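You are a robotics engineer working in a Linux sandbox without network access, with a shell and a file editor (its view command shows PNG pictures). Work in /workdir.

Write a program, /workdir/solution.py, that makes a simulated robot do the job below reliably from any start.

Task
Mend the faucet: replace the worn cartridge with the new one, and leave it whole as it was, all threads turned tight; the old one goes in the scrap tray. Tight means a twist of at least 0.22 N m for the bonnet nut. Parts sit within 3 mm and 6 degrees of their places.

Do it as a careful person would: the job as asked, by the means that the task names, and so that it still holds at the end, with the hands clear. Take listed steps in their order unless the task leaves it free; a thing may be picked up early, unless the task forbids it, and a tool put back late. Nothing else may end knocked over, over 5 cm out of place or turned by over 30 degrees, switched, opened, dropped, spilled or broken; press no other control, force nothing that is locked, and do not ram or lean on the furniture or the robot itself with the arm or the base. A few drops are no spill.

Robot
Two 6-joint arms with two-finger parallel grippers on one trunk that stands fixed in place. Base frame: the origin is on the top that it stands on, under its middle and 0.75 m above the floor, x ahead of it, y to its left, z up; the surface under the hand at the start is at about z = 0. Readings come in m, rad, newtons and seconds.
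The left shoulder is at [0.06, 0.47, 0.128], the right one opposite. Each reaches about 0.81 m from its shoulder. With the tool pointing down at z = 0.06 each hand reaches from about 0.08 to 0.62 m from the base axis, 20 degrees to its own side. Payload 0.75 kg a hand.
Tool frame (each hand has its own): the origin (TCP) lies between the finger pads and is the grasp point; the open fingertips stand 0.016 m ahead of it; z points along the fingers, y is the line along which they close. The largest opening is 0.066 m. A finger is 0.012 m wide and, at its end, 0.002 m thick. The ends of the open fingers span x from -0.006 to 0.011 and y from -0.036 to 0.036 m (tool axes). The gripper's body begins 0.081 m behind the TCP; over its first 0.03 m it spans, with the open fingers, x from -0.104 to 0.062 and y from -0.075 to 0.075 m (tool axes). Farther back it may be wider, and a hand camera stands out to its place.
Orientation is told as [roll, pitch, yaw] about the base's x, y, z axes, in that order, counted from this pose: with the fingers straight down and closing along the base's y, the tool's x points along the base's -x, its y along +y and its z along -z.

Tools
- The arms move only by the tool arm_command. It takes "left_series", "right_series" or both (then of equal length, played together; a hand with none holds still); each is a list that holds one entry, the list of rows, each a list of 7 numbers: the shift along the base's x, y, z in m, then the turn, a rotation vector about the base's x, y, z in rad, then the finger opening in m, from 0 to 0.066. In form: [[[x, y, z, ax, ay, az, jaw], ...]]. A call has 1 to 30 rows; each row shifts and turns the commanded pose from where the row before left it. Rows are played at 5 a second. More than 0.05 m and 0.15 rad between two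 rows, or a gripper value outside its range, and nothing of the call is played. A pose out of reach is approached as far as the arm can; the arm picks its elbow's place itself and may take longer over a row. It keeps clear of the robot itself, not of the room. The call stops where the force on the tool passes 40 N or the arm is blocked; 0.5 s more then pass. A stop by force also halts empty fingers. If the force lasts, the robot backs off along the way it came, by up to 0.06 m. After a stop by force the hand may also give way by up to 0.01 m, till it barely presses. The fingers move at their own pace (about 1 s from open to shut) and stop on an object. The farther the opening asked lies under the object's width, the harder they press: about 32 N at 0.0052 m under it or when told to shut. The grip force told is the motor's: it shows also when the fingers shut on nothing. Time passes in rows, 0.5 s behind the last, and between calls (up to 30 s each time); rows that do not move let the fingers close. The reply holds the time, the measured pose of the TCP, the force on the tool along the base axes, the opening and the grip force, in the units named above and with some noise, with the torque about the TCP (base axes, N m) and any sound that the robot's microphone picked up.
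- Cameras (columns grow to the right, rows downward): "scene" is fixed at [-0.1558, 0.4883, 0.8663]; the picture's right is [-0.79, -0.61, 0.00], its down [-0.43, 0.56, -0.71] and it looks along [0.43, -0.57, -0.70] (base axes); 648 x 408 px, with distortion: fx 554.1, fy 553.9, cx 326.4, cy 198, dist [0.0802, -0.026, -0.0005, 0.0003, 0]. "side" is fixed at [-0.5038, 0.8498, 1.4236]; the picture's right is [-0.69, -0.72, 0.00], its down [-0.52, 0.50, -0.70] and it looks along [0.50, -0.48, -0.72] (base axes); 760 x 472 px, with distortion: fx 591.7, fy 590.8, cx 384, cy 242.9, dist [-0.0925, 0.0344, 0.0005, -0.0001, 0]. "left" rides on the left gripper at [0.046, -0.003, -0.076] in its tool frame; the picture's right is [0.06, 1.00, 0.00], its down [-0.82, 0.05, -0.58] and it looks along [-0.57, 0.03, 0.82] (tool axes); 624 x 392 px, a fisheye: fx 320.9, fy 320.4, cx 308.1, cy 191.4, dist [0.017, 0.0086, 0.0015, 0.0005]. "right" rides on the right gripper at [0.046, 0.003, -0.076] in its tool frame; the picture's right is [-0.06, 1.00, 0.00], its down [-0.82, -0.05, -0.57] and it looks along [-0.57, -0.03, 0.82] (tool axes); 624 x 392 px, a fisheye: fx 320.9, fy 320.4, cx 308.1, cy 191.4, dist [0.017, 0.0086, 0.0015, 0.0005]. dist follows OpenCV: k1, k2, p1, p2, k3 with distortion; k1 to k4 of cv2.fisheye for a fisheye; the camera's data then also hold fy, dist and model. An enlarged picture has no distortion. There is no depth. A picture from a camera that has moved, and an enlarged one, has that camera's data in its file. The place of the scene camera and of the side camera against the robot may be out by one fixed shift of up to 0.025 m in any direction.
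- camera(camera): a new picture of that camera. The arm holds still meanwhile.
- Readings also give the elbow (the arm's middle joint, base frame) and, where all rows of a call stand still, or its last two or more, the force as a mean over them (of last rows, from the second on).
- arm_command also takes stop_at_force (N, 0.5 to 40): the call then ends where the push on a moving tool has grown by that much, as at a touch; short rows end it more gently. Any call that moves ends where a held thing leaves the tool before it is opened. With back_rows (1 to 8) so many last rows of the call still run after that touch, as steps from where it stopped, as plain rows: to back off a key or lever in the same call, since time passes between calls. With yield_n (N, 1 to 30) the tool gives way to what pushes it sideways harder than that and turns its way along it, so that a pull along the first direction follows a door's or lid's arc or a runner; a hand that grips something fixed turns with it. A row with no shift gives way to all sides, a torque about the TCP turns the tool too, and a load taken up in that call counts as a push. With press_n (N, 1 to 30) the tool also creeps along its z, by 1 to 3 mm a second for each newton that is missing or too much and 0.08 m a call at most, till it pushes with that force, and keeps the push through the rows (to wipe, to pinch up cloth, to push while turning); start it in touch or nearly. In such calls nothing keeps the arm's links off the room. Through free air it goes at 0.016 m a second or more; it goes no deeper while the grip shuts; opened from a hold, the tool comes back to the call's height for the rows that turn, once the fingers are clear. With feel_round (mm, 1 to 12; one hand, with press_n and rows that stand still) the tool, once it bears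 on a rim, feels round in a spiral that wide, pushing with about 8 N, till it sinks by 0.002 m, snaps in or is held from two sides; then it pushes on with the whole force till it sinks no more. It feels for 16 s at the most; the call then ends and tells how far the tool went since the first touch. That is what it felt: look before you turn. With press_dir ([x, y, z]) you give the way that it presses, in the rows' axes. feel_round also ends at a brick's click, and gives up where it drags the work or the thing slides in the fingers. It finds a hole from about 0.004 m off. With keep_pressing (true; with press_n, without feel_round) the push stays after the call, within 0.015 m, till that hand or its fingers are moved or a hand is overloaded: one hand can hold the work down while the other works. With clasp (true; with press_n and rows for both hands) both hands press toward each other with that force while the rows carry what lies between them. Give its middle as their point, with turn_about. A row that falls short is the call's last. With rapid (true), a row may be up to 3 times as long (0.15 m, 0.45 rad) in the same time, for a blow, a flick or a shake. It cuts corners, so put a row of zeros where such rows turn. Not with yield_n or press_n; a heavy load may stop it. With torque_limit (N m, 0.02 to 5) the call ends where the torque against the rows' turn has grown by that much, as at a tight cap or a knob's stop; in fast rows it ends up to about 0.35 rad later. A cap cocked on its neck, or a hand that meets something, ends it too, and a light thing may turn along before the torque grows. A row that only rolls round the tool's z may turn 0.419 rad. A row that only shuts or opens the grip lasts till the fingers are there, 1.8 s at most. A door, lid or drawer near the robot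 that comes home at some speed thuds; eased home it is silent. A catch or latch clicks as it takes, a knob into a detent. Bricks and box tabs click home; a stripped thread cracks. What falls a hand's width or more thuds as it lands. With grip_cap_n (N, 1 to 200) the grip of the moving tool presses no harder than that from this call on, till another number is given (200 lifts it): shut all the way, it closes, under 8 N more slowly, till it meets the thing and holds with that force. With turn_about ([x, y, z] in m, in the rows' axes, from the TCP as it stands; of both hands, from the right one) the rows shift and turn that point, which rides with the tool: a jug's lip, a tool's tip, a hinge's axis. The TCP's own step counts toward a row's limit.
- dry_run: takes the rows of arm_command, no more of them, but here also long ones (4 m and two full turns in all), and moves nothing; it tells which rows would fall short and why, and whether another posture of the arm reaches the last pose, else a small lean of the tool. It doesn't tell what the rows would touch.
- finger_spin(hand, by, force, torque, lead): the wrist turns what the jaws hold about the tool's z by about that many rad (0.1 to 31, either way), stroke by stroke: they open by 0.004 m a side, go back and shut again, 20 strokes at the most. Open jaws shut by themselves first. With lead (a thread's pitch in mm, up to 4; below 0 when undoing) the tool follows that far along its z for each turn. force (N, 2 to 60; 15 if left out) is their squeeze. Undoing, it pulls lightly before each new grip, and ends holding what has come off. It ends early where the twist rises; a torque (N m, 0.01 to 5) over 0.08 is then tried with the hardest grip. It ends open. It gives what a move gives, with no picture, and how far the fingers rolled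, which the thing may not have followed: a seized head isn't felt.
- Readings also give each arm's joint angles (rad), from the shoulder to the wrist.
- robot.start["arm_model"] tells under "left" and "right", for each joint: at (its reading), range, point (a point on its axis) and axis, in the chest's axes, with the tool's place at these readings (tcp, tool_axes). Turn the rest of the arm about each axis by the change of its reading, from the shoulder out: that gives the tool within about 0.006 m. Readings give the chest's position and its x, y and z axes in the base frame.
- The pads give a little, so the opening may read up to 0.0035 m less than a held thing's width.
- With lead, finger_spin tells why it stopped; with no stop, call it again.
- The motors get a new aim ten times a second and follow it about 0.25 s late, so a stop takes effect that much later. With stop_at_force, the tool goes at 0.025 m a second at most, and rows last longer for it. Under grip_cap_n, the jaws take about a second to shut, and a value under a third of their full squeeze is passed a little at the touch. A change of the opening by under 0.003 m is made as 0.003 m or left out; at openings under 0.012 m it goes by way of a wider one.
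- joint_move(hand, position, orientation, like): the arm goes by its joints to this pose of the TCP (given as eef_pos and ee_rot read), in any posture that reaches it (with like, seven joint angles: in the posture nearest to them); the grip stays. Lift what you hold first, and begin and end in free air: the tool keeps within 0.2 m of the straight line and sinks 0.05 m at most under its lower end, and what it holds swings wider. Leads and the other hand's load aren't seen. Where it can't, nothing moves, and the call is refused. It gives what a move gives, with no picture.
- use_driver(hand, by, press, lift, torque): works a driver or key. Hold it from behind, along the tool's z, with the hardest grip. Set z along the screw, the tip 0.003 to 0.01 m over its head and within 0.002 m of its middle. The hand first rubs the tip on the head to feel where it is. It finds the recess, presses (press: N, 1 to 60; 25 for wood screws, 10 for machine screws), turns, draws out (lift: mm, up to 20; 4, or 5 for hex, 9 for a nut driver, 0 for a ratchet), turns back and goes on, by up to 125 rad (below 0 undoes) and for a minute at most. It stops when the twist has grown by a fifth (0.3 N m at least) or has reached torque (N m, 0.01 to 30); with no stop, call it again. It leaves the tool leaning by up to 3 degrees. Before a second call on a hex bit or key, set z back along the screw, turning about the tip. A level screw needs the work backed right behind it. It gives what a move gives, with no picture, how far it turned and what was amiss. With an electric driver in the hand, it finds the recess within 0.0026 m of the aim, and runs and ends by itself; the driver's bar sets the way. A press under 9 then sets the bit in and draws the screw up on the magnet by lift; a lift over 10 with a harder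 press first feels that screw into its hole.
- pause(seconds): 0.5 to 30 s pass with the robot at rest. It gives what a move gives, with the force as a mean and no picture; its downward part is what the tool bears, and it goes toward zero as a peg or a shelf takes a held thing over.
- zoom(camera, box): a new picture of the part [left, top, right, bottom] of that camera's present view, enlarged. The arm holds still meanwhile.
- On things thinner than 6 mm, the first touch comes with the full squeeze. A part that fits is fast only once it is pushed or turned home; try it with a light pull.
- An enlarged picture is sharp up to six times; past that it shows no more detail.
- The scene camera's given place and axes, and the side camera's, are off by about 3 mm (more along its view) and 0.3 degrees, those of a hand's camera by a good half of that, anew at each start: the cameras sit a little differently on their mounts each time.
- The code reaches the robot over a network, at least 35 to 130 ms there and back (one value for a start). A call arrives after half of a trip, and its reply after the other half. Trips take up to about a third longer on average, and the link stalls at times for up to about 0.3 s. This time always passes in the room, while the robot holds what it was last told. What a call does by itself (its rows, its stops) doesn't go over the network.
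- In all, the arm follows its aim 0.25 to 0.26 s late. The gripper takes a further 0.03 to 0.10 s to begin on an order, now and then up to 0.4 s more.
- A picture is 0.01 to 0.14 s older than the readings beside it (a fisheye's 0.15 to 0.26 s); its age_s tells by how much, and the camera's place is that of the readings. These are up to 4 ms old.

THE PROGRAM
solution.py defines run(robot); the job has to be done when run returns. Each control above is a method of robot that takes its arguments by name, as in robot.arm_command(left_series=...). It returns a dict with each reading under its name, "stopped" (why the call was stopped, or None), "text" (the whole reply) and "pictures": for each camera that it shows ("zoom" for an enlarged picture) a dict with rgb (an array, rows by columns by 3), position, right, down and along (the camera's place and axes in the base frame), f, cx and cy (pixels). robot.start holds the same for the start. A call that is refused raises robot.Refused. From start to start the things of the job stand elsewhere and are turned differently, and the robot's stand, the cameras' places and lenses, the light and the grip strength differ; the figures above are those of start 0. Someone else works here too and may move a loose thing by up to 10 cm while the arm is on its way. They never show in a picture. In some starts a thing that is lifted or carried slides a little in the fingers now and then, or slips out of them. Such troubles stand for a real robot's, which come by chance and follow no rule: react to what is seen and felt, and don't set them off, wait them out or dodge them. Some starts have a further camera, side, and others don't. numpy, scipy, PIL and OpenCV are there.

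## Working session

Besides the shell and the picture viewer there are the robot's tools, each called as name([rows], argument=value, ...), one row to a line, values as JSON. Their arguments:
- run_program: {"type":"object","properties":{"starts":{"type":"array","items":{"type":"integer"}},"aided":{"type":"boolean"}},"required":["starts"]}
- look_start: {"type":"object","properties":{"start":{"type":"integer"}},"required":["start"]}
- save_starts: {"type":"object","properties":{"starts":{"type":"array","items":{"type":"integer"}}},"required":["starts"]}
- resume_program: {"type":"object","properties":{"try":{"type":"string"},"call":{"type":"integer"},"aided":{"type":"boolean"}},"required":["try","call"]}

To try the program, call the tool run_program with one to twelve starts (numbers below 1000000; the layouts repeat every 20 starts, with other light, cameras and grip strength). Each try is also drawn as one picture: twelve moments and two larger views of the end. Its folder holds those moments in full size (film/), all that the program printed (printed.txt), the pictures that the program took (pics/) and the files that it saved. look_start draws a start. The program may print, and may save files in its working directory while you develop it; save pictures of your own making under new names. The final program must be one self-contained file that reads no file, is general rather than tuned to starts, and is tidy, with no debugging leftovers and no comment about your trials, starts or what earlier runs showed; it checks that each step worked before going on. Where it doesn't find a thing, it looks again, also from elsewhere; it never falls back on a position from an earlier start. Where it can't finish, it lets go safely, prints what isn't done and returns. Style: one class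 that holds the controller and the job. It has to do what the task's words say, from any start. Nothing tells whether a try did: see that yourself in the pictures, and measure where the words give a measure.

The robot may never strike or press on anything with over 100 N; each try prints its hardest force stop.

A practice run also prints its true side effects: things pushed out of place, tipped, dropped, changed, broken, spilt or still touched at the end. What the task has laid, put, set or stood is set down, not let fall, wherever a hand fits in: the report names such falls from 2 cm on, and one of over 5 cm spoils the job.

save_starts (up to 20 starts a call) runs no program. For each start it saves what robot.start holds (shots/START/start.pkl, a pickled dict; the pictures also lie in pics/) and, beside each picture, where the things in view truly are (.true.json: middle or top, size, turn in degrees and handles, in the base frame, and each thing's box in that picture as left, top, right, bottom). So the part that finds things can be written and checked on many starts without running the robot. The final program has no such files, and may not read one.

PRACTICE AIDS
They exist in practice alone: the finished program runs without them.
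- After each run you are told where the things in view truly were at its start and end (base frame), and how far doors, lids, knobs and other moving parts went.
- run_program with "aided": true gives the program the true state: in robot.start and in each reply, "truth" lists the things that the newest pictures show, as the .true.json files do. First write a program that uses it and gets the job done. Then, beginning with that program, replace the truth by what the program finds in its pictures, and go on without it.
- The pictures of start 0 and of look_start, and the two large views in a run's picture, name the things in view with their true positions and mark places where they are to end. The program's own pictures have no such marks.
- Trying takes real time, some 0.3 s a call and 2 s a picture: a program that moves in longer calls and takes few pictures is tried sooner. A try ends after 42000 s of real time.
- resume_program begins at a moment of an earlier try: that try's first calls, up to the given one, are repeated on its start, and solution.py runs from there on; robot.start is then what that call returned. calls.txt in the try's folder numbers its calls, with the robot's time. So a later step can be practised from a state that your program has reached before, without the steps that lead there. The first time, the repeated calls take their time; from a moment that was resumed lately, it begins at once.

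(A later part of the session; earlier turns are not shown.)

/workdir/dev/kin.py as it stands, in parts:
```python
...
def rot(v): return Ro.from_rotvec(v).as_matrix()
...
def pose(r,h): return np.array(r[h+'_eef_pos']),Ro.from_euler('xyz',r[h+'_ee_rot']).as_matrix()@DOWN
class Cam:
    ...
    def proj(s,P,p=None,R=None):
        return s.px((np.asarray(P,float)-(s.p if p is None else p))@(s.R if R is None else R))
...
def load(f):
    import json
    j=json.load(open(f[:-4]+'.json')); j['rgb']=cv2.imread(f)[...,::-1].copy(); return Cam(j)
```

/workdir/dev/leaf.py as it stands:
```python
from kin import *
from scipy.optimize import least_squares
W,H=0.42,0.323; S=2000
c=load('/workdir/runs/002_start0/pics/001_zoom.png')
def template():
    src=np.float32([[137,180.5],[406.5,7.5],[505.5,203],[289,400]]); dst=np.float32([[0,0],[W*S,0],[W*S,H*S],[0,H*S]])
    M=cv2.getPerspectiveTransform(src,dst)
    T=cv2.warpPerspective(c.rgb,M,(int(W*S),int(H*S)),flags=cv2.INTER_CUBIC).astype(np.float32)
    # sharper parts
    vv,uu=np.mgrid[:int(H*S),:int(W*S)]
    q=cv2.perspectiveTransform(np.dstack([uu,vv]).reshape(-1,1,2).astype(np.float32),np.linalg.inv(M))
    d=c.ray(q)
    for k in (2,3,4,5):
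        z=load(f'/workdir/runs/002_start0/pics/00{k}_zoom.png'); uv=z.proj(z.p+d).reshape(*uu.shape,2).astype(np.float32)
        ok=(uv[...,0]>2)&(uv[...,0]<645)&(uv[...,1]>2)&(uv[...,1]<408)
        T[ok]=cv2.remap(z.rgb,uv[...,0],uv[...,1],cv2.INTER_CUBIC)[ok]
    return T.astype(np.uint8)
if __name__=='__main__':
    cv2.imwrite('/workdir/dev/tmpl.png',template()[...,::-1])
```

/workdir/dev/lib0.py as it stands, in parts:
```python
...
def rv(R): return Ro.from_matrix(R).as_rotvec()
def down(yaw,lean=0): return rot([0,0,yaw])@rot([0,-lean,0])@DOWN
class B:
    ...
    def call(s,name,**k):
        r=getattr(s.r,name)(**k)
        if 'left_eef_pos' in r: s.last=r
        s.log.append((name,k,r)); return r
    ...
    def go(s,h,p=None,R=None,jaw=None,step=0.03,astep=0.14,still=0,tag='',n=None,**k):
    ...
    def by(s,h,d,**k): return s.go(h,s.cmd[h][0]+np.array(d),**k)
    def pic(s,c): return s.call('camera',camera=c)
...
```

View /workdir/dev/tmpl.png

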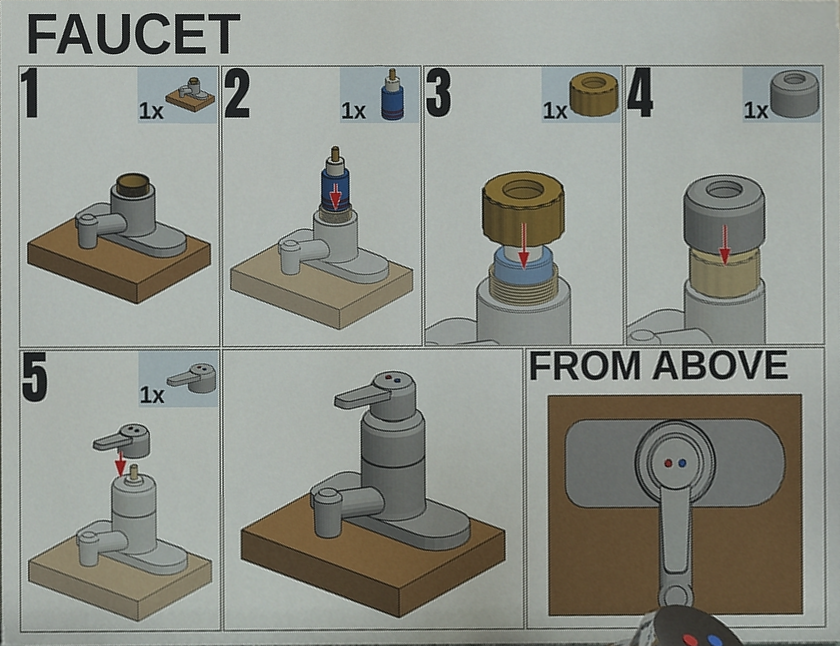

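```bash
cd /workdir/dev; cat > pnp.py <<'E'
from kin import *
from scipy.optimize import least_squares
import sys
T=cv2.imread('/workdir/dev/tmpl.png',0); T=cv2.resize(T,None,fx=.5,fy=.5,interpolation=cv2.INTER_AREA); S=1000
W=0.42
def leafpose(t,H=0.323):
    a=np.radians(t['yaw']); ex=np.array([np.cos(a),np.sin(a),0]); back=np.array([-np.sin(a),np.cos(a),0]); tl=np.radians(55)
    ev=-(back*np.cos(tl)+np.array([0,0,1])*np.sin(tl))
    o=np.array(t['centre'])-ex*W/2-ev*H/2
    return o,ex,ev
def P3(uv,L): return L[0]+(uv[...,:1]+.5)/S*L[1]+(uv[...,1:]+.5)/S*L[2]
sift=cv2.SIFT_create(contrastThreshold=0.02); kt,dt=sift.detectAndCompute(T,None)
vv,uu=np.mgrid[:T.shape[0],:T.shape[1]]; G=np.dstack([uu,vv]).astype(float)
def norm(a):
    a=a.astype(np.float32); a=cv2.GaussianBlur(a,(0,0),0.8); return np.log(a+10)-cv2.GaussianBlur(np.log(a+10),(0,0),5)
corn=cv2.goodFeaturesToTrack(cv2.GaussianBlur(T,(0,0),1),400,0.02,9).reshape(-1,2).astype(int); NT=norm(cv2.GaussianBlur(T,(0,0),.6))
def fit(c,L,P,uv,x):
    f=lambda x:(c.proj(P,c.p+x[:3],rot(x[3:])@c.R)-uv).ravel()
    r=least_squares(f,x,loss='cauchy',f_scale=.4,x_scale=[1,1,1,4,4,4]); return r.x,np.linalg.norm(r.fun.reshape(-1,2),axis=1)
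def solve(c,L):
    g=cv2.cvtColor(c.rgb,cv2.COLOR_RGB2GRAY); x=np.zeros(6)
    def warp(x):
        uv=c.proj(P3(G,L),c.p+x[:3],rot(x[3:])@c.R).astype(np.float32); return cv2.remap(g,uv[...,0],uv[...,1],cv2.INTER_CUBIC)
    w=warp(x); k,d=sift.detectAndCompute(w,None)
    if d is None or len(k)<5: return
    m=[a for a,b in cv2.BFMatcher().knnMatch(d,dt,k=2) if a.distance<.8*b.distance]
    if len(m)<6: return
    a=np.float32([k[i.queryIdx].pt for i in m]); b=np.float32([kt[i.trainIdx].pt for i in m])
    Hm,ok=cv2.findHomography(a,b,cv2.RANSAC,2.5)
    if Hm is None or ok.sum()<6: return
    ok=ok.ravel()>0
    x,e=fit(c,L,P3(b[ok].astype(float),L),c.proj(P3(a[ok].astype(float),L)),x)
    for it in range(3):
        w=warp(x); nw=norm(w); A=[];Bb=[]
        for u,v in corn:
            r=8;s=4
            if min(u,v)<r+s or u>=T.shape[1]-r-s or v>=T.shape[0]-r-s: continue
            cc=cv2.matchTemplate(nw[v-r-s:v+r+s+1,u-r-s:u+r+s+1],NT[v-r:v+r+1,u-r:u+r+1],cv2.TM_CCOEFF_NORMED)
            j,i=np.unravel_index(cc.argmax(),cc.shape)
            if cc.max()<.85 or min(i,j)==0 or max(i,j)==2*s: continue
            du=.5*(cc[j,i-1]-cc[j,i+1])/(cc[j,i-1]-2*cc[j,i]+cc[j,i+1]-1e-9); dv=.5*(cc[j-1,i]-cc[j+1,i])/(cc[j-1,i]-2*cc[j,i]+cc[j+1,i]-1e-9)
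            A.append([u+i-s+du,v+j-s+dv]);Bb.append([u,v])
        if len(A)<8: return
        uv=c.proj(P3(np.array(A),L),c.p+x[:3],rot(x[3:])@c.R); Bb=np.array(Bb,float)
        x,e=fit(c,L,P3(Bb,L),uv,x)
    return x,e,Bb,uv
def process(run):
    Lg=pickle.load(open(run+'/log.pkl','rb')); out=[]
    t=[t for t in Lg[0][2]['truth'] if t['name']=='faucet leaflet'][0]; L=leafpose(t)
    for i,(n,k,r) in enumerate(Lg):
        if 'left_eef_pos' in r: last=r
        if n=='camera' and k['camera'] in('left','right'):
            h=k['camera']; c=Cam(r['pictures'][h]); s=solve(c,L)
            if s is None: print(i,'none'); continue
            out.append(dict(i=i,h=h,c=c,x=s[0],tu=s[2],uv=s[3],last=last))
    return Lg,L,out
if __name__=='__main__':
    for run in sys.argv[1:]:
        Lg,L,out=process(run); pickle.dump((Lg[0][2],L,out),open(run+'/pnp.pkl','wb'))
        for o in out:
            c=o['c'];x=o['x'];p,R=pose(o['last'],o['h']); d=x[:3]+(rot(x[3:])-np.eye(3))@(p-c.p)
            e=np.linalg.norm(c.proj(P3(o['tu'],L),c.p+x[:3],rot(x[3:])@c.R)-o['uv'],axis=1)
            print(o['i'],len(e),np.median(e).round(2),'tcp',(d*1000).round(1),'rot',np.degrees(x[3:]).round(2))
E
python3 pnp.py ../runs/004_start0
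```

```text
5 none
12 none
15 none
18 none
24 none
27 none
29 none
33 none
35 none
37 none
39 none
41 none
43 none
45 none
47 none
51 none
61 none
63 none
3 46 0.87 tcp [25.2 -1.1  7.5] rot [-1.44  1.58 -0.72]
7 52 1.08 tcp [33.7  4.8 18. ] rot [-2.86  6.09 -1.37]
9 63 1.32 tcp [23.1 -0.1  9.2] rot [-2.28  2.18 -0.31]
21 11 0.66 tcp [-25.3  69.6 -63.4] rot [ -7.8  -22.82 -19.21]
31 35 0.99 tcp [28.9  0.4 13.7] rot [-1.42  3.63 -0.93]
49 54 1.41 tcp [38.1 -5.5 32. ] rot [-0.37  9.51  0.38]
53 53 0.71 tcp [27.6 -0.9 12.6] rot [-1.27  1.86 -0.84]
55 55 0.64 tcp [27.2 -1.2 14. ] rot [-0.92  1.38 -0.48]
57 69 0.71 tcp [28.9  0.5 11.8] rot [-0.46  0.48 -1.39]
59 37 0.24 tcp [ 19.5  -3.6 -53.4] rot [ -0.3  -13.85   0.02]
65 86 0.69 tcp [ 8.7 13.2  7.8] rot [-0.17 -0.92 -2.84]
67 105 0.8 tcp [ 15.6  17.9 -10.5] rot [-0.48 -4.94 -4.03]
69 70 0.95 tcp [16.6 16.2 -7.1] rot [-0.43 -4.7  -4.24]
71 50 0.78 tcp [27.4  0.8  8.3] rot [-1.84  2.49 -1.93]
```

```bash
cd /workdir/dev; sed -i 's/W,H=0.42,0.323/W,H=0.42,0.300/' leaf.py; python3 leaf.py; python3 - <<'E'
s=open('pnp.py').read()
s=s.replace("H=0.323","H=0.300").replace("np.radians(55)","np.radians(62)").replace("o=np.array(t['centre'])-ex*W/2-ev*H/2","o=np.array([*t['centre'][:2],0])-back*0.0965-ex*W/2-ev*H")
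open('pnp.py','w').write(s)
E
python3 pnp.py ../runs/004_start0
```

```text
61 none
63 none
3 75 0.16 tcp [ -7.2  -1.8 -12.5] rot [-0.94 -5.02 -1.19]
5 74 0.2 tcp [ -6.5  -1.5 -12.4] rot [-0.69 -4.93 -1.11]
7 71 0.16 tcp [ -6.2  -1.3 -12.1] rot [-0.64 -4.89 -1.12]
9 78 0.12 tcp [ -7.8  -2.  -11.8] rot [-0.93 -4.85 -1.07]
12 62 0.16 tcp [ -6.3  -1.9 -12.1] rot [-0.79 -4.99 -1.02]
15 74 0.18 tcp [ -6.8  -1.5 -12.3] rot [-0.81 -4.99 -1.09]
18 62 0.13 tcp [ -6.2  -2.  -12.3] rot [-0.81 -4.99 -1.01]
21 71 0.16 tcp [ -6.8  -1.7 -12.7] rot [-0.8  -5.07 -1.11]
24 58 0.18 tcp [ -6.2  -2.  -12.5] rot [-0.8  -5.1  -1.02]
27 61 0.16 tcp [ -6.3  -2.  -12.6] rot [-0.81 -5.08 -1.  ]
29 72 0.18 tcp [ -6.   -1.6 -12.6] rot [-0.93 -4.76 -0.99]
31 69 0.17 tcp [ -6.6  -1.4 -12.3] rot [-0.73 -5.01 -1.05]
33 61 0.14 tcp [ -6.4  -1.9 -12. ] rot [-0.75 -5.2  -1.17]
35 64 0.17 tcp [ -6.4  -1.9 -12.3] rot [-0.81 -5.03 -1.02]
37 58 0.15 tcp [ -6.9  -1.9 -13. ] rot [-1.07 -4.94 -1.28]
39 61 0.15 tcp [ -6.4  -1.8 -12.2] rot [-0.82 -5.05 -1.03]
41 74 0.17 tcp [ -5.9  -1.5 -11.3] rot [-0.55 -4.98 -0.84]
43 74 0.19 tcp [ -6.6  -1.8 -12.5] rot [-0.81 -5.   -1.07]
45 74 0.18 tcp [ -6.6  -1.7 -12.5] rot [-0.67 -5.   -1.08]
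47 74 0.18 tcp [ -6.7  -1.7 -12.5] rot [-0.81 -5.02 -1.1 ]
49 64 0.16 tcp [ -7.1  -1.8 -12.7] rot [-0.87 -5.17 -1.14]
51 72 0.18 tcp [ -6.5  -1.8 -12.2] rot [-0.8  -4.96 -1.07]
53 89 0.15 tcp [ -8.1  -2.  -14.4] rot [-0.73 -5.15 -1.19]
55 92 0.16 tcp [ -7.8  -2.4 -16. ] rot [-0.48 -5.02 -0.7 ]
57 97 0.1 tcp [ -3.7  -4.1 -14.9] rot [-0.64 -4.89 -0.59]
59 53 0.08 tcp [ -0.1  -4.2 -12.2] rot [-0.85 -4.32  0.05]
65 95 0.1 tcp [ -0.6  -1.1 -11.2] rot [ 0.21 -4.11  0.56]
67 136 0.1 tcp [ -2.1  -3.1 -11.2] rot [ 0.17 -4.49 -0.12]
69 114 0.19 tcp [-7.  -1.2 -9.8] rot [ 0.21 -4.71 -0.61]
71 76 0.12 tcp [-10.5  -1.2 -14.4] rot [-1.31 -4.95 -2.07]
```

```bash
cd /workdir/dev; python3 pnp.py ../runs/004_start13 | awk 'NR<5||NR>21'; python3 pnp.py ../runs/004_start4 | awk 'NR<5||NR>21'
cat > fitk.py <<'E'
from pnp import *
for run in sys.argv[1:]:
    st,L,out=pickle.load(open(run+'/pnp.pkl','rb')); h=out[0]['h']; K=Kin(st,h)
    for o in out:
        p,R=pose(o['last'],h); o['q']=K.ik(p,R,np.array(o['last'][h+'_joint angles'])[J]); o['pR']=(p,R)
        a,A,Jm=K.fk(o['q'],True)
    mp=np.mean([o['pR'][1].T@(o['c'].p-o['pR'][0]) for o in out],0); mR=Ro.from_matrix([o['pR'][1].T@o['c'].R for o in out]).mean().as_matrix()
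    print('mount spread',np.std([o['pR'][1].T@(o['c'].p-o['pR'][0]) for o in out],0)*1000, np.degrees(np.std([rv(o['pR'][1].T@o['c'].R@mR.T) for o in out],0)))
    for mode in (0,1):
        def cam(x,o):
            q=o['q']; dq=x[:6].copy()
            if mode:
                Jm=K.fk(q,True)[2]; dq+=x[18:24]*(-Jm[2])
            p,R=K.fk(q+dq); return p+R@(mp+x[6:9]),R@rot(x[9:12])@mR
        def f(x):
            r=[]
            Lx=(L[0]+x[12:15],rot(x[15:18])@L[1],rot(x[15:18])@L[2])
            for o in out: r.append((o['c'].proj(P3(o['tu'],Lx),*cam(x,o))-o['uv']).ravel())
            return np.r_[np.concatenate(r),.5*x/np.r_[[.05]*6,[.002]*3,[.003]*3,[.01]*3,[.01]*3,[.1]*6]]
        r=least_squares(f,np.zeros(24),loss='soft_l1',f_scale=.3); x=r.x
        print(run,mode,'med',np.median(np.abs(r.fun)).round(3),'dq',np.degrees(x[:6]).round(2),'mount',(x[6:9]*1000).round(1),np.degrees(x[9:12]).round(2),'leaf',(x[12:15]*1000).round(1),np.degrees(x[15:18]).round(2),'sag',x[18:].round(3))
        Lx=(L[0]+x[12:15],rot(x[15:18])@L[1],rot(x[15:18])@L[2]); E=[]
        for o in out:
            p,R=cam(x,o); y,e=fit(o['c'],Lx,P3(o['tu'],Lx),o['uv'],np.zeros(6)); c=o['c']; Rt=rot(y[3:])@c.R
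            E.append(np.r_[(c.p+y[:3]-Rt@mR.T@mp-p+R@mR.T@mp)*1000,np.degrees(rv(Rt@R.T))])
        print(np.std(E,0).round(2),np.abs(E).max(0).round(2))
E
python3 fitk.py ../runs/004_start*
```

```text
61 none
63 none
3 65 0.18 tcp [-8.7 -1.2 -7.3] rot [-2.7   0.26 -3.49]
5 73 0.18 tcp [-8.8 -3.  -6.5] rot [-2.82  0.44 -3.3 ]
47 80 0.16 tcp [-8.2 -2.6 -6.8] rot [-2.8   0.28 -3.36]
49 81 0.19 tcp [-9.  -3.4 -6.5] rot [-2.78  0.34 -3.35]
51 79 0.19 tcp [-8.6 -2.7 -6.8] rot [-2.79  0.26 -3.3 ]
53 86 0.19 tcp [-9.8 -2.1 -9. ] rot [-2.43  0.45 -3.47]
55 84 0.16 tcp [ -9.9  -2.5 -10. ] rot [-2.06  0.87 -3.32]
57 91 0.18 tcp [-13.5  -3.4 -11.4] rot [-2.47  0.58 -2.95]
59 37 0.18 tcp [-9.6 -3.3 -9.4] rot [-2.79  0.67 -2.11]
65 74 0.18 tcp [ -8.6  -0.8 -12.1] rot [-0.72  0.19 -1.8 ]
67 152 0.25 tcp [-12.2  -0.4 -12.3] rot [-0.81  0.82 -3.18]
69 119 0.23 tcp [ -9.3  -0.8 -10.7] rot [-0.73  1.02 -3.24]
71 71 0.2 tcp [-9.1 -1.  -5.8] rot [-3.68 -0.17 -3.87]
61 none
63 none
3 71 0.16 tcp [ -5.6  -0.9 -13.2] rot [ 0.82 -1.74  1.73]
5 56 0.21 tcp [ -6.4  -1.  -12.8] rot [ 0.92 -1.73  1.78]
47 62 0.2 tcp [ -6.   -0.9 -12.7] rot [ 0.91 -1.63  1.76]
49 68 0.18 tcp [ -5.7  -1.4 -13.2] rot [ 0.9  -1.79  1.82]
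51 64 0.19 tcp [ -6.3  -1.3 -13.2] rot [ 0.93 -1.72  1.8 ]
53 93 0.22 tcp [ -6.6  -2.  -14.9] rot [ 0.86 -1.67  1.92]
55 91 0.18 tcp [ -6.3  -2.6 -15.3] rot [ 0.81 -1.29  1.89]
57 92 0.16 tcp [ -6.   -2.9 -16.8] rot [ 0.94 -1.52  1.94]
59 36 0.15 tcp [ -3.6  -1.9 -15.4] rot [ 0.77 -1.52  1.59]
65 89 0.19 tcp [ -3.5  -3.2 -14.9] rot [ 0.24 -1.48  1.73]
67 167 0.18 tcp [ -4.9  -3.2 -15.3] rot [ 0.37 -1.3   2.07]
69 149 0.26 tcp [ -5.3  -1.8 -13.1] rot [ 0.24 -1.17  1.91]
71 74 0.15 tcp [ -7.5  -1.4 -13.4] rot [ 1.16 -1.98  1.72]
mount spread [0.1792 0.2536 0.16  ] [0.0326 0.032  0.0514]
../runs/004_start0 0 med 0.164 dq [ 1.55 -0.25 -0.31 -2.54 -0.76  2.25] mount [ 0.7 -2.2  2.5] [ 0.03 -0.2   0.01] leaf [7.2 4.3 7.6] [0.44 1.9  0.02] sag [0. 0. 0. 0. 0. 0.]
[0.43 0.32 0.63 0.06 0.16 0.08] [1.31 0.99 2.07 0.15 0.58 0.23]
../runs/004_start0 1 med 0.164 dq [ 1.62  0.27 -1.09 -2.5  -0.75  2.34] mount [ 0.9 -1.8  1. ] [ 0.11 -0.25  0.01] leaf [7.1 5.8 9.5] [ 0.48  1.83 -0.01] sag [-0.    -0.011  0.028 -0.033 -0.04   0.   ]
[0.35 0.37 0.64 0.06 0.16 0.08] [1.12 1.18 2.   0.18 0.55 0.25]
mount spread [0.1594 0.1706 0.1427] [0.0363 0.0368 0.0323]
../runs/004_start13 0 med 0.196 dq [-1.5  -0.31  0.07  3.61 -0.69 -4.42] mount [-2.1  0.7  1.1] [-0.01 -0.3   0.  ] leaf [14.9  0.2 -0.3] [ 0.12  1.96 -0.13] sag [0. 0. 0. 0. 0. 0.]
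[0.42 0.52 0.49 0.06 0.14 0.11] [1.42 1.82 1.18 0.22 0.26 0.41]
../runs/004_start13 1 med 0.195 dq [-1.54  0.11  0.05  3.57 -0.81 -4.42] mount [-2.5  0.3  3.8] [-0.07 -0.21  0.  ] leaf [15.9 -1.1 -6.6] [ 0.57  2.2  -0.09] sag [-0.     0.001  0.004  0.035  0.029  0.   ]
[0.37 0.56 0.49 0.07 0.13 0.11] [1.4  1.96 1.25 0.22 0.29 0.41]
mount spread [0.1647 0.2398 0.158 ] [0.027  0.0417 0.0301]
../runs/004_start4 0 med 0.178 dq [ 0.11 -0.45  0.61  0.77 -0.8  -1.6 ] mount [-1.9  1.6  3.8] [ 0.01 -0.1  -0.01] leaf [ 6.6  5.3 -0.3] [0.08 1.79 0.02] sag [0. 0. 0. 0. 0. 0.]
[0.47 0.48 0.67 0.07 0.14 0.08] [1.3  1.47 1.43 0.16 0.36 0.28]
../runs/004_start4 1 med 0.165 dq [ 0.22  0.75 -0.07  0.8  -0.64 -1.49] mount [-1.8  2.2  5.1] [ 0.07 -0.14 -0.01] leaf [ 7.1  8.6 -8.2] [-0.37  2.04 -0.02] sag [ 0.    -0.015  0.01   0.028 -0.008  0.   ]
[0.38 0.62 0.65 0.08 0.13 0.09] [1.22 1.89 1.33 0.23 0.3  0.31]
```

```bash
cd /workdir/dev; cat > calib.py <<'E'
from pnp import *
def calib(run):
    st,L,out=pickle.load(open(run+'/pnp.pkl','rb')); h=out[0]['h']; K=Kin(st,h)
    for o in out:
        p,R=pose(o['last'],h); o['q']=K.ik(p,R,np.array(o['last'][h+'_joint angles'])[J]); o['pR']=(p,R)
    mp=np.mean([o['pR'][1].T@(o['c'].p-o['pR'][0]) for o in out],0); mR=Ro.from_matrix([o['pR'][1].T@o['c'].R for o in out]).mean().as_matrix()
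    def cam(x,o):
        p,R=K.fk(o['q']+x[:6]); return p+R@(mp+x[6:9]),R@rot(x[9:12])@mR
    def f(x):
        Lx=(L[0]+x[12:15],rot(x[15:18])@L[1],rot(x[15:18])@L[2])
        r=[(o['c'].proj(P3(o['tu'],Lx),*cam(x,o))-o['uv']).ravel() for o in out]
        return np.r_[np.concatenate(r),3*x/np.r_[[.05]*6,[.001]*3,[.003]*3,[.02]*3,[.05]*3]]
    x=least_squares(f,np.zeros(18),loss='soft_l1',f_scale=.3).x
    Lx=(L[0]+x[12:15],rot(x[15:18])@L[1],rot(x[15:18])@L[2])
    for o in out:
        c=o['c']; y,e=fit(c,Lx,P3(o['tu'],Lx),o['uv'],np.zeros(6)); o['model']=cam(x,o); c.p=c.p+y[:3]; c.R=rot(y[3:])@c.R
    return x,out,st
def tri(cams,uvs):
    A=np.zeros((3,3));b=np.zeros(3)
    for c,uv in zip(cams,uvs):
        d=c.ray(uv)[0]; M=np.eye(3)-np.outer(d,d); A+=M;b+=M@c.p
    P=np.linalg.solve(A,b); return P,[np.linalg.norm(c.proj(P)-uv) for c,uv in zip(cams,uvs)]
if __name__=='__main__':
  for run in sys.argv[1:]:
    x,out,st=calib(run); print(np.degrees(x[:6]).round(2),x[6:9]*1000,x[12:15]*1000,np.degrees(x[15:]))
    f=[t for t in st['truth'] if t['name']=='trim dome'][0]['centre']; print(f,x[:6].round(5).tolist())
    for col in (0,2):
        cams=[];uvs=[]
        for o in out:
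            c=o['c']; u=c.proj([f[0],f[1],.162]); I=c.rgb.astype(float); s=I[...,col]-np.delete(I,col,2).max(2)
            vv,uu=np.mgrid[:392,:624]; m=((s>45)&(np.hypot(uu-u[0],vv-u[1])<35)).astype(np.uint8)
            n,lab,S,C=cv2.connectedComponentsWithStats(m)
            k=[i for i in range(1,n) if 25<S[i,4]<200 and S[i,4]>.65*S[i,2]*S[i,3]]
            if len(k)==1: cams.append(c);uvs.append(C[k[0]])
        for it in range(3):
            P,e=tri(cams,uvs); ok=np.array(e)<max(1,2*np.median(e)); cams=[c for c,k in zip(cams,ok) if k]; uvs=[c for c,k in zip(uvs,ok) if k]
        print(P,len(e),np.median(e))
E
python3 calib.py ../runs/004_start*
```

```text
[ 1.37 -0.13 -0.33 -2.54 -0.75  2.26] [ 0.5891 -2.139   2.0567] [9.5659 2.8927 6.2861] [ 0.3509  1.9824 -0.183 ]
[0.368, -0.077, 0.105] [0.02382, -0.00226, -0.00578, -0.04435, -0.01315, 0.0395]
[ 0.3679 -0.0715  0.1593] 24 0.30076441510191904
[ 0.3678 -0.0815  0.1599] 6 0.4192728395581242
[-1.29 -0.23  0.05  3.6  -0.68 -4.41] [-2.1771  0.6773  0.7448] [14.1696 -1.7347 -0.4894] [ 0.1986  2.0076 -0.3247]
[0.287, 0.027, 0.105] [-0.02257, -0.004, 0.00087, 0.06284, -0.01188, -0.07694]
[0.2891 0.0293 0.1545] 26 0.3080402770135149
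[0.2912 0.0198 0.1553] 16 0.4390265566205026
[ 0.07 -0.36  0.55  0.76 -0.76 -1.6 ] [-1.9901  1.4254  3.0514] [ 7.1723  4.8624 -0.6922] [ 0.0184  1.8239 -0.0356]
[0.312, -0.076, 0.105] [0.00124, -0.0062, 0.00968, 0.01323, -0.0133, -0.02785]
[ 0.3081 -0.0696  0.1533] 21 0.41061906494667477
[ 0.3101 -0.0793  0.1533] 20 0.3543373881215955
```

```bash
cd /workdir; cat > dev/lib1.py <<'E'
J=[0,1,3,4,5,6]
class Kin:
    def __init__(s,start,h):
        m=start['arm_model'][h]; c=np.array([0,0,0.128])
        s.at=np.array(m['at'])[J]; s.ax=np.array(m['axis'])[J]; s.ax/=np.linalg.norm(s.ax,axis=1)[:,None]; s.pt=np.array(m['point'])[J]+c
        s.tcp=np.array(m['tcp'])+c; s.R=Ro.from_matrix(np.array(m['tool_axes']).T).as_matrix()
    def fk(s,q,jac=False):
        R=np.eye(3); t=np.zeros(3); A=[];P=[]
        for a,p,d in zip(s.ax,s.pt,q-s.at):
            A.append(R@a);P.append(R@p+t)
            r=rot(a*d); t=t+R@(p-r@p); R=R@r
        p=R@s.tcp+t
        if jac: return p,R@s.R,np.vstack([np.cross(A,p-np.array(P)).T,np.array(A).T])
        return p,R@s.R
    def ik(s,p,R,q):
        q=np.array(q,float)
        for i in range(40):
            a,A,Jm=s.fk(q,True); e=np.r_[p-a,rv(R@A.T)]
            if np.abs(e).max()<1e-7: break
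            d=np.linalg.solve(Jm.T@Jm+1e-6*np.eye(6),Jm.T@e); q+=d*min(1,.4/np.abs(d).max())
        return q
class C(B):
    def __init__(s,robot,dq,st=None,cmd=None):
        B.__init__(s,robot); st=st or robot.start
        s.K={h:Kin(st,h) for h in('left','right')}; s.dq={h:np.array(dq.get(h,np.zeros(6))) for h in s.K}; s.out=[]
    def P(s,*a): s.out.append(' '.join(str(x) for x in a))
    def q(s,h): return s.K[h].ik(*s.pose(h),np.array(s.last[h+'_joint angles'])[J])
    def true(s,h): return s.K[h].fk(s.q(h)+s.dq[h])
    def toread(s,h,p,R): return s.K[h].fk(s.K[h].ik(np.array(p,float),R,s.q(h))-s.dq[h])
    def show(s,h,tag=''):
        p,R=s.true(h); c,Cc=s.cmd[h]; l=s.last
        s.P(f"{len(s.log)-1:3d} {tag} t={l['time']} p={(p*1000).round(1)} z={np.degrees(R[:2,2]).round(1)} yaw={np.degrees(np.arctan2(-R[0,1],R[1,1])):.1f} e={((s.pose(h)[0]-c)*1000).round(1)} F={l[h+'_ft_force']} T={l[h+'_wrist_torque']} o={l[h+'_opening']} g={l[h+'_grip_force']} st={l['stopped']}")
        x=[t for t in l['text'].split('\n') if not t.startswith(('left','right','chest','time'))]
        if x: s.P('      ',x)
    def move(s,h,p,R,**k): return s.go(h,*s.toread(h,p,R),**k)
    def settle(s,h,p,R,tol=0.001,n=8,zw=1):
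        K=s.K[h]; qt=K.ik(np.array(p,float),R,s.q(h))-s.dq[h]
        for i in range(n):
            a,A=s.true(h)
            if np.linalg.norm((a-p)*[1,1,zw])<tol and np.linalg.norm(rv(R@A.T))<0.012: break
            q=s.q(h); qc=K.ik(*s.cmd[h],q)
            s.go(h,*K.fk(qc+0.8*(qt-q)),tag='settle')
    def tr(s,*names):
        s.pic('side')
        for t in s.log[-1][2]['truth']:
            if 'centre' in t and any(n in t['name'] for n in names): s.P('      ',t['name'],t['centre'],t['size'],t['yaw'],t['tilt'],t['foot_top_z'])
    def zoomat(s,cam,P,r):
        p=s.log[0][2]['pictures'].get(cam) if cam in('scene','side') else s.pic(cam)['pictures'][cam]
        d=np.array(P)-p['position']; z=d@p['along']; u=p['cx']+p['f']*(d@p['right'])/z; v=p['cy']+p['f']*(d@p['down'])/z; k=p['f']*r/z
        return s.call('zoom',camera=cam,box=[int(u-k),int(v-k),int(u+k),int(v+k)])
    def save(s):
        B.save(s); open('out.txt','w').write('\n'.join(s.out)+'\n')
E
cat > dev/e3.py <<'E'
def run(robot):
    b=C(robot,{'right':[0.02382, -0.00226, -0.00578, -0.04435, -0.01315, 0.0395]}); h='right'
    F=np.array([0.3679,-0.0765,-0.0024]); Z=lambda z,F=F:F+[0,0,z]
    N=('faucet','dome','lever','nut','worn')
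    look=lambda:b.zoomat('scene',[.358,-.057,.13],.07)
    try:
        R=down(0)
        b.move(h,Z(.2),R); b.settle(h,Z(.2),R)
        b.move(h,Z(.148),R,step=.01); b.settle(h,Z(.148),R); b.pic(h); look()
        b.go(h,jaw=0,n=1,tag='shut'); b.pic(h)
        for i in range(8):
            b.by(h,[0,0,.006],tag='pull'); 
            if i%2: b.tr(*N)
        look(); b.pic(h)
        b.move(h,Z(.215),R)
        P=np.array([0.22,-0.2,-0.0024])
        b.move(h,Z(.2,P),R); b.move(h,Z(.05,P),R); b.settle(h,Z(.05,P),R)
        for i in range(8): b.by(h,[0,0,-.005],tag='down')
        b.pic(h)
        b.go(h,jaw=.066,n=1,tag='open'); b.move(h,Z(.2,P),R);  b.tr(*N)
        b.move(h,Z(.2),R); b.settle(h,Z(.2),R); b.pic(h); look()
        b.move(h,Z(.112),R,step=.01); b.settle(h,Z(.112),R); b.pic(h)
        b.go(h,jaw=0,n=1,tag='shut'); b.pic(h)
        for i in range(6):
            b.by(h,[0,0,.006],tag='pull'); 
            if i%2: b.tr(*N)
        look(); b.pic(h)
    finally: b.save()
E
cat dev/lib0.py dev/lib1.py dev/e3.py > solution.py
```

```text
(no output)
```

run_program(starts=[0], aided=true)

```text
start 0: the program ran to its end; ended at 58 s after 78 calls; force stops 0; side effects: trim dome is still touched; picture: runs/005_start0/film.png
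truly, at the start (base frame, m): spare faucet middle [0.339, -0.077, 0.05], turned -90.0 degrees; new cartridge middle [0.307, 0.145, 0.042], turned 156.0 degrees; trim dome middle [0.368, -0.077, 0.105], turned -90.0 degrees; mixer lever middle [0.342, -0.077, 0.144], turned -90.0 degrees; scrap tray top [0.368, -0.296, 0.004], turned -90.0 degrees; orange t-shirt middle [0.436, 0.453, 0.036], its own corners (two of the hem, then the upper outer ends) [[0.44, 0.374, 0.005], [0.432, 0.446, 0.005], [0.534, 0.502, 0.005], [0.359, 0.398, 0.005]], the middle of its top edge [0.459, 0.537, 0.009], 21% lying open; washing tub middle [0.445, 0.45, 0.035], turned -90.0 degrees; scrap tray middle [0.368, -0.296, 0.013], turned -90.0 degrees; faucet leaflet middle [0.566, -0.048, 0.133], turned -87.0 degrees; parts tray middle [0.351, 0.206, 0.005], turned -94.0 degrees
truly, at the end (base frame, m): spare faucet middle [0.339, -0.078, 0.05], turned -90.0 degrees; new cartridge middle [0.307, 0.145, 0.042], turned 156.0 degrees; trim dome middle [0.369, -0.076, 0.135], turned -90.0 degrees; bonnet nut middle [0.368, -0.078, 0.102], turned -90.0 degrees; mixer lever middle [0.195, -0.196, 0.018], turned -88.0 degrees; worn cartridge middle [0.368, -0.078, 0.104], turned -90.0 degrees; scrap tray top [0.368, -0.296, 0.004], turned -90.0 degrees; faucet leaflet middle [0.566, -0.048, 0.133], turned -87.0 degrees; orange t-shirt middle [0.436, 0.453, 0.036], its own corners (two of the hem, then the upper outer ends) [[0.44, 0.374, 0.005], [0.432, 0.446, 0.005], [0.534, 0.502, 0.005], [0.359, 0.398, 0.005]], the middle of its top edge [0.459, 0.537, 0.009], 21% lying open; scrap tray middle [0.368, -0.296, 0.013], turned -90.0 degrees; washing tub middle [0.445, 0.45, 0.035],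 turned -90.0 degrees; parts tray middle [0.351, 0.206, 0.005], turned -94.0 degrees
```

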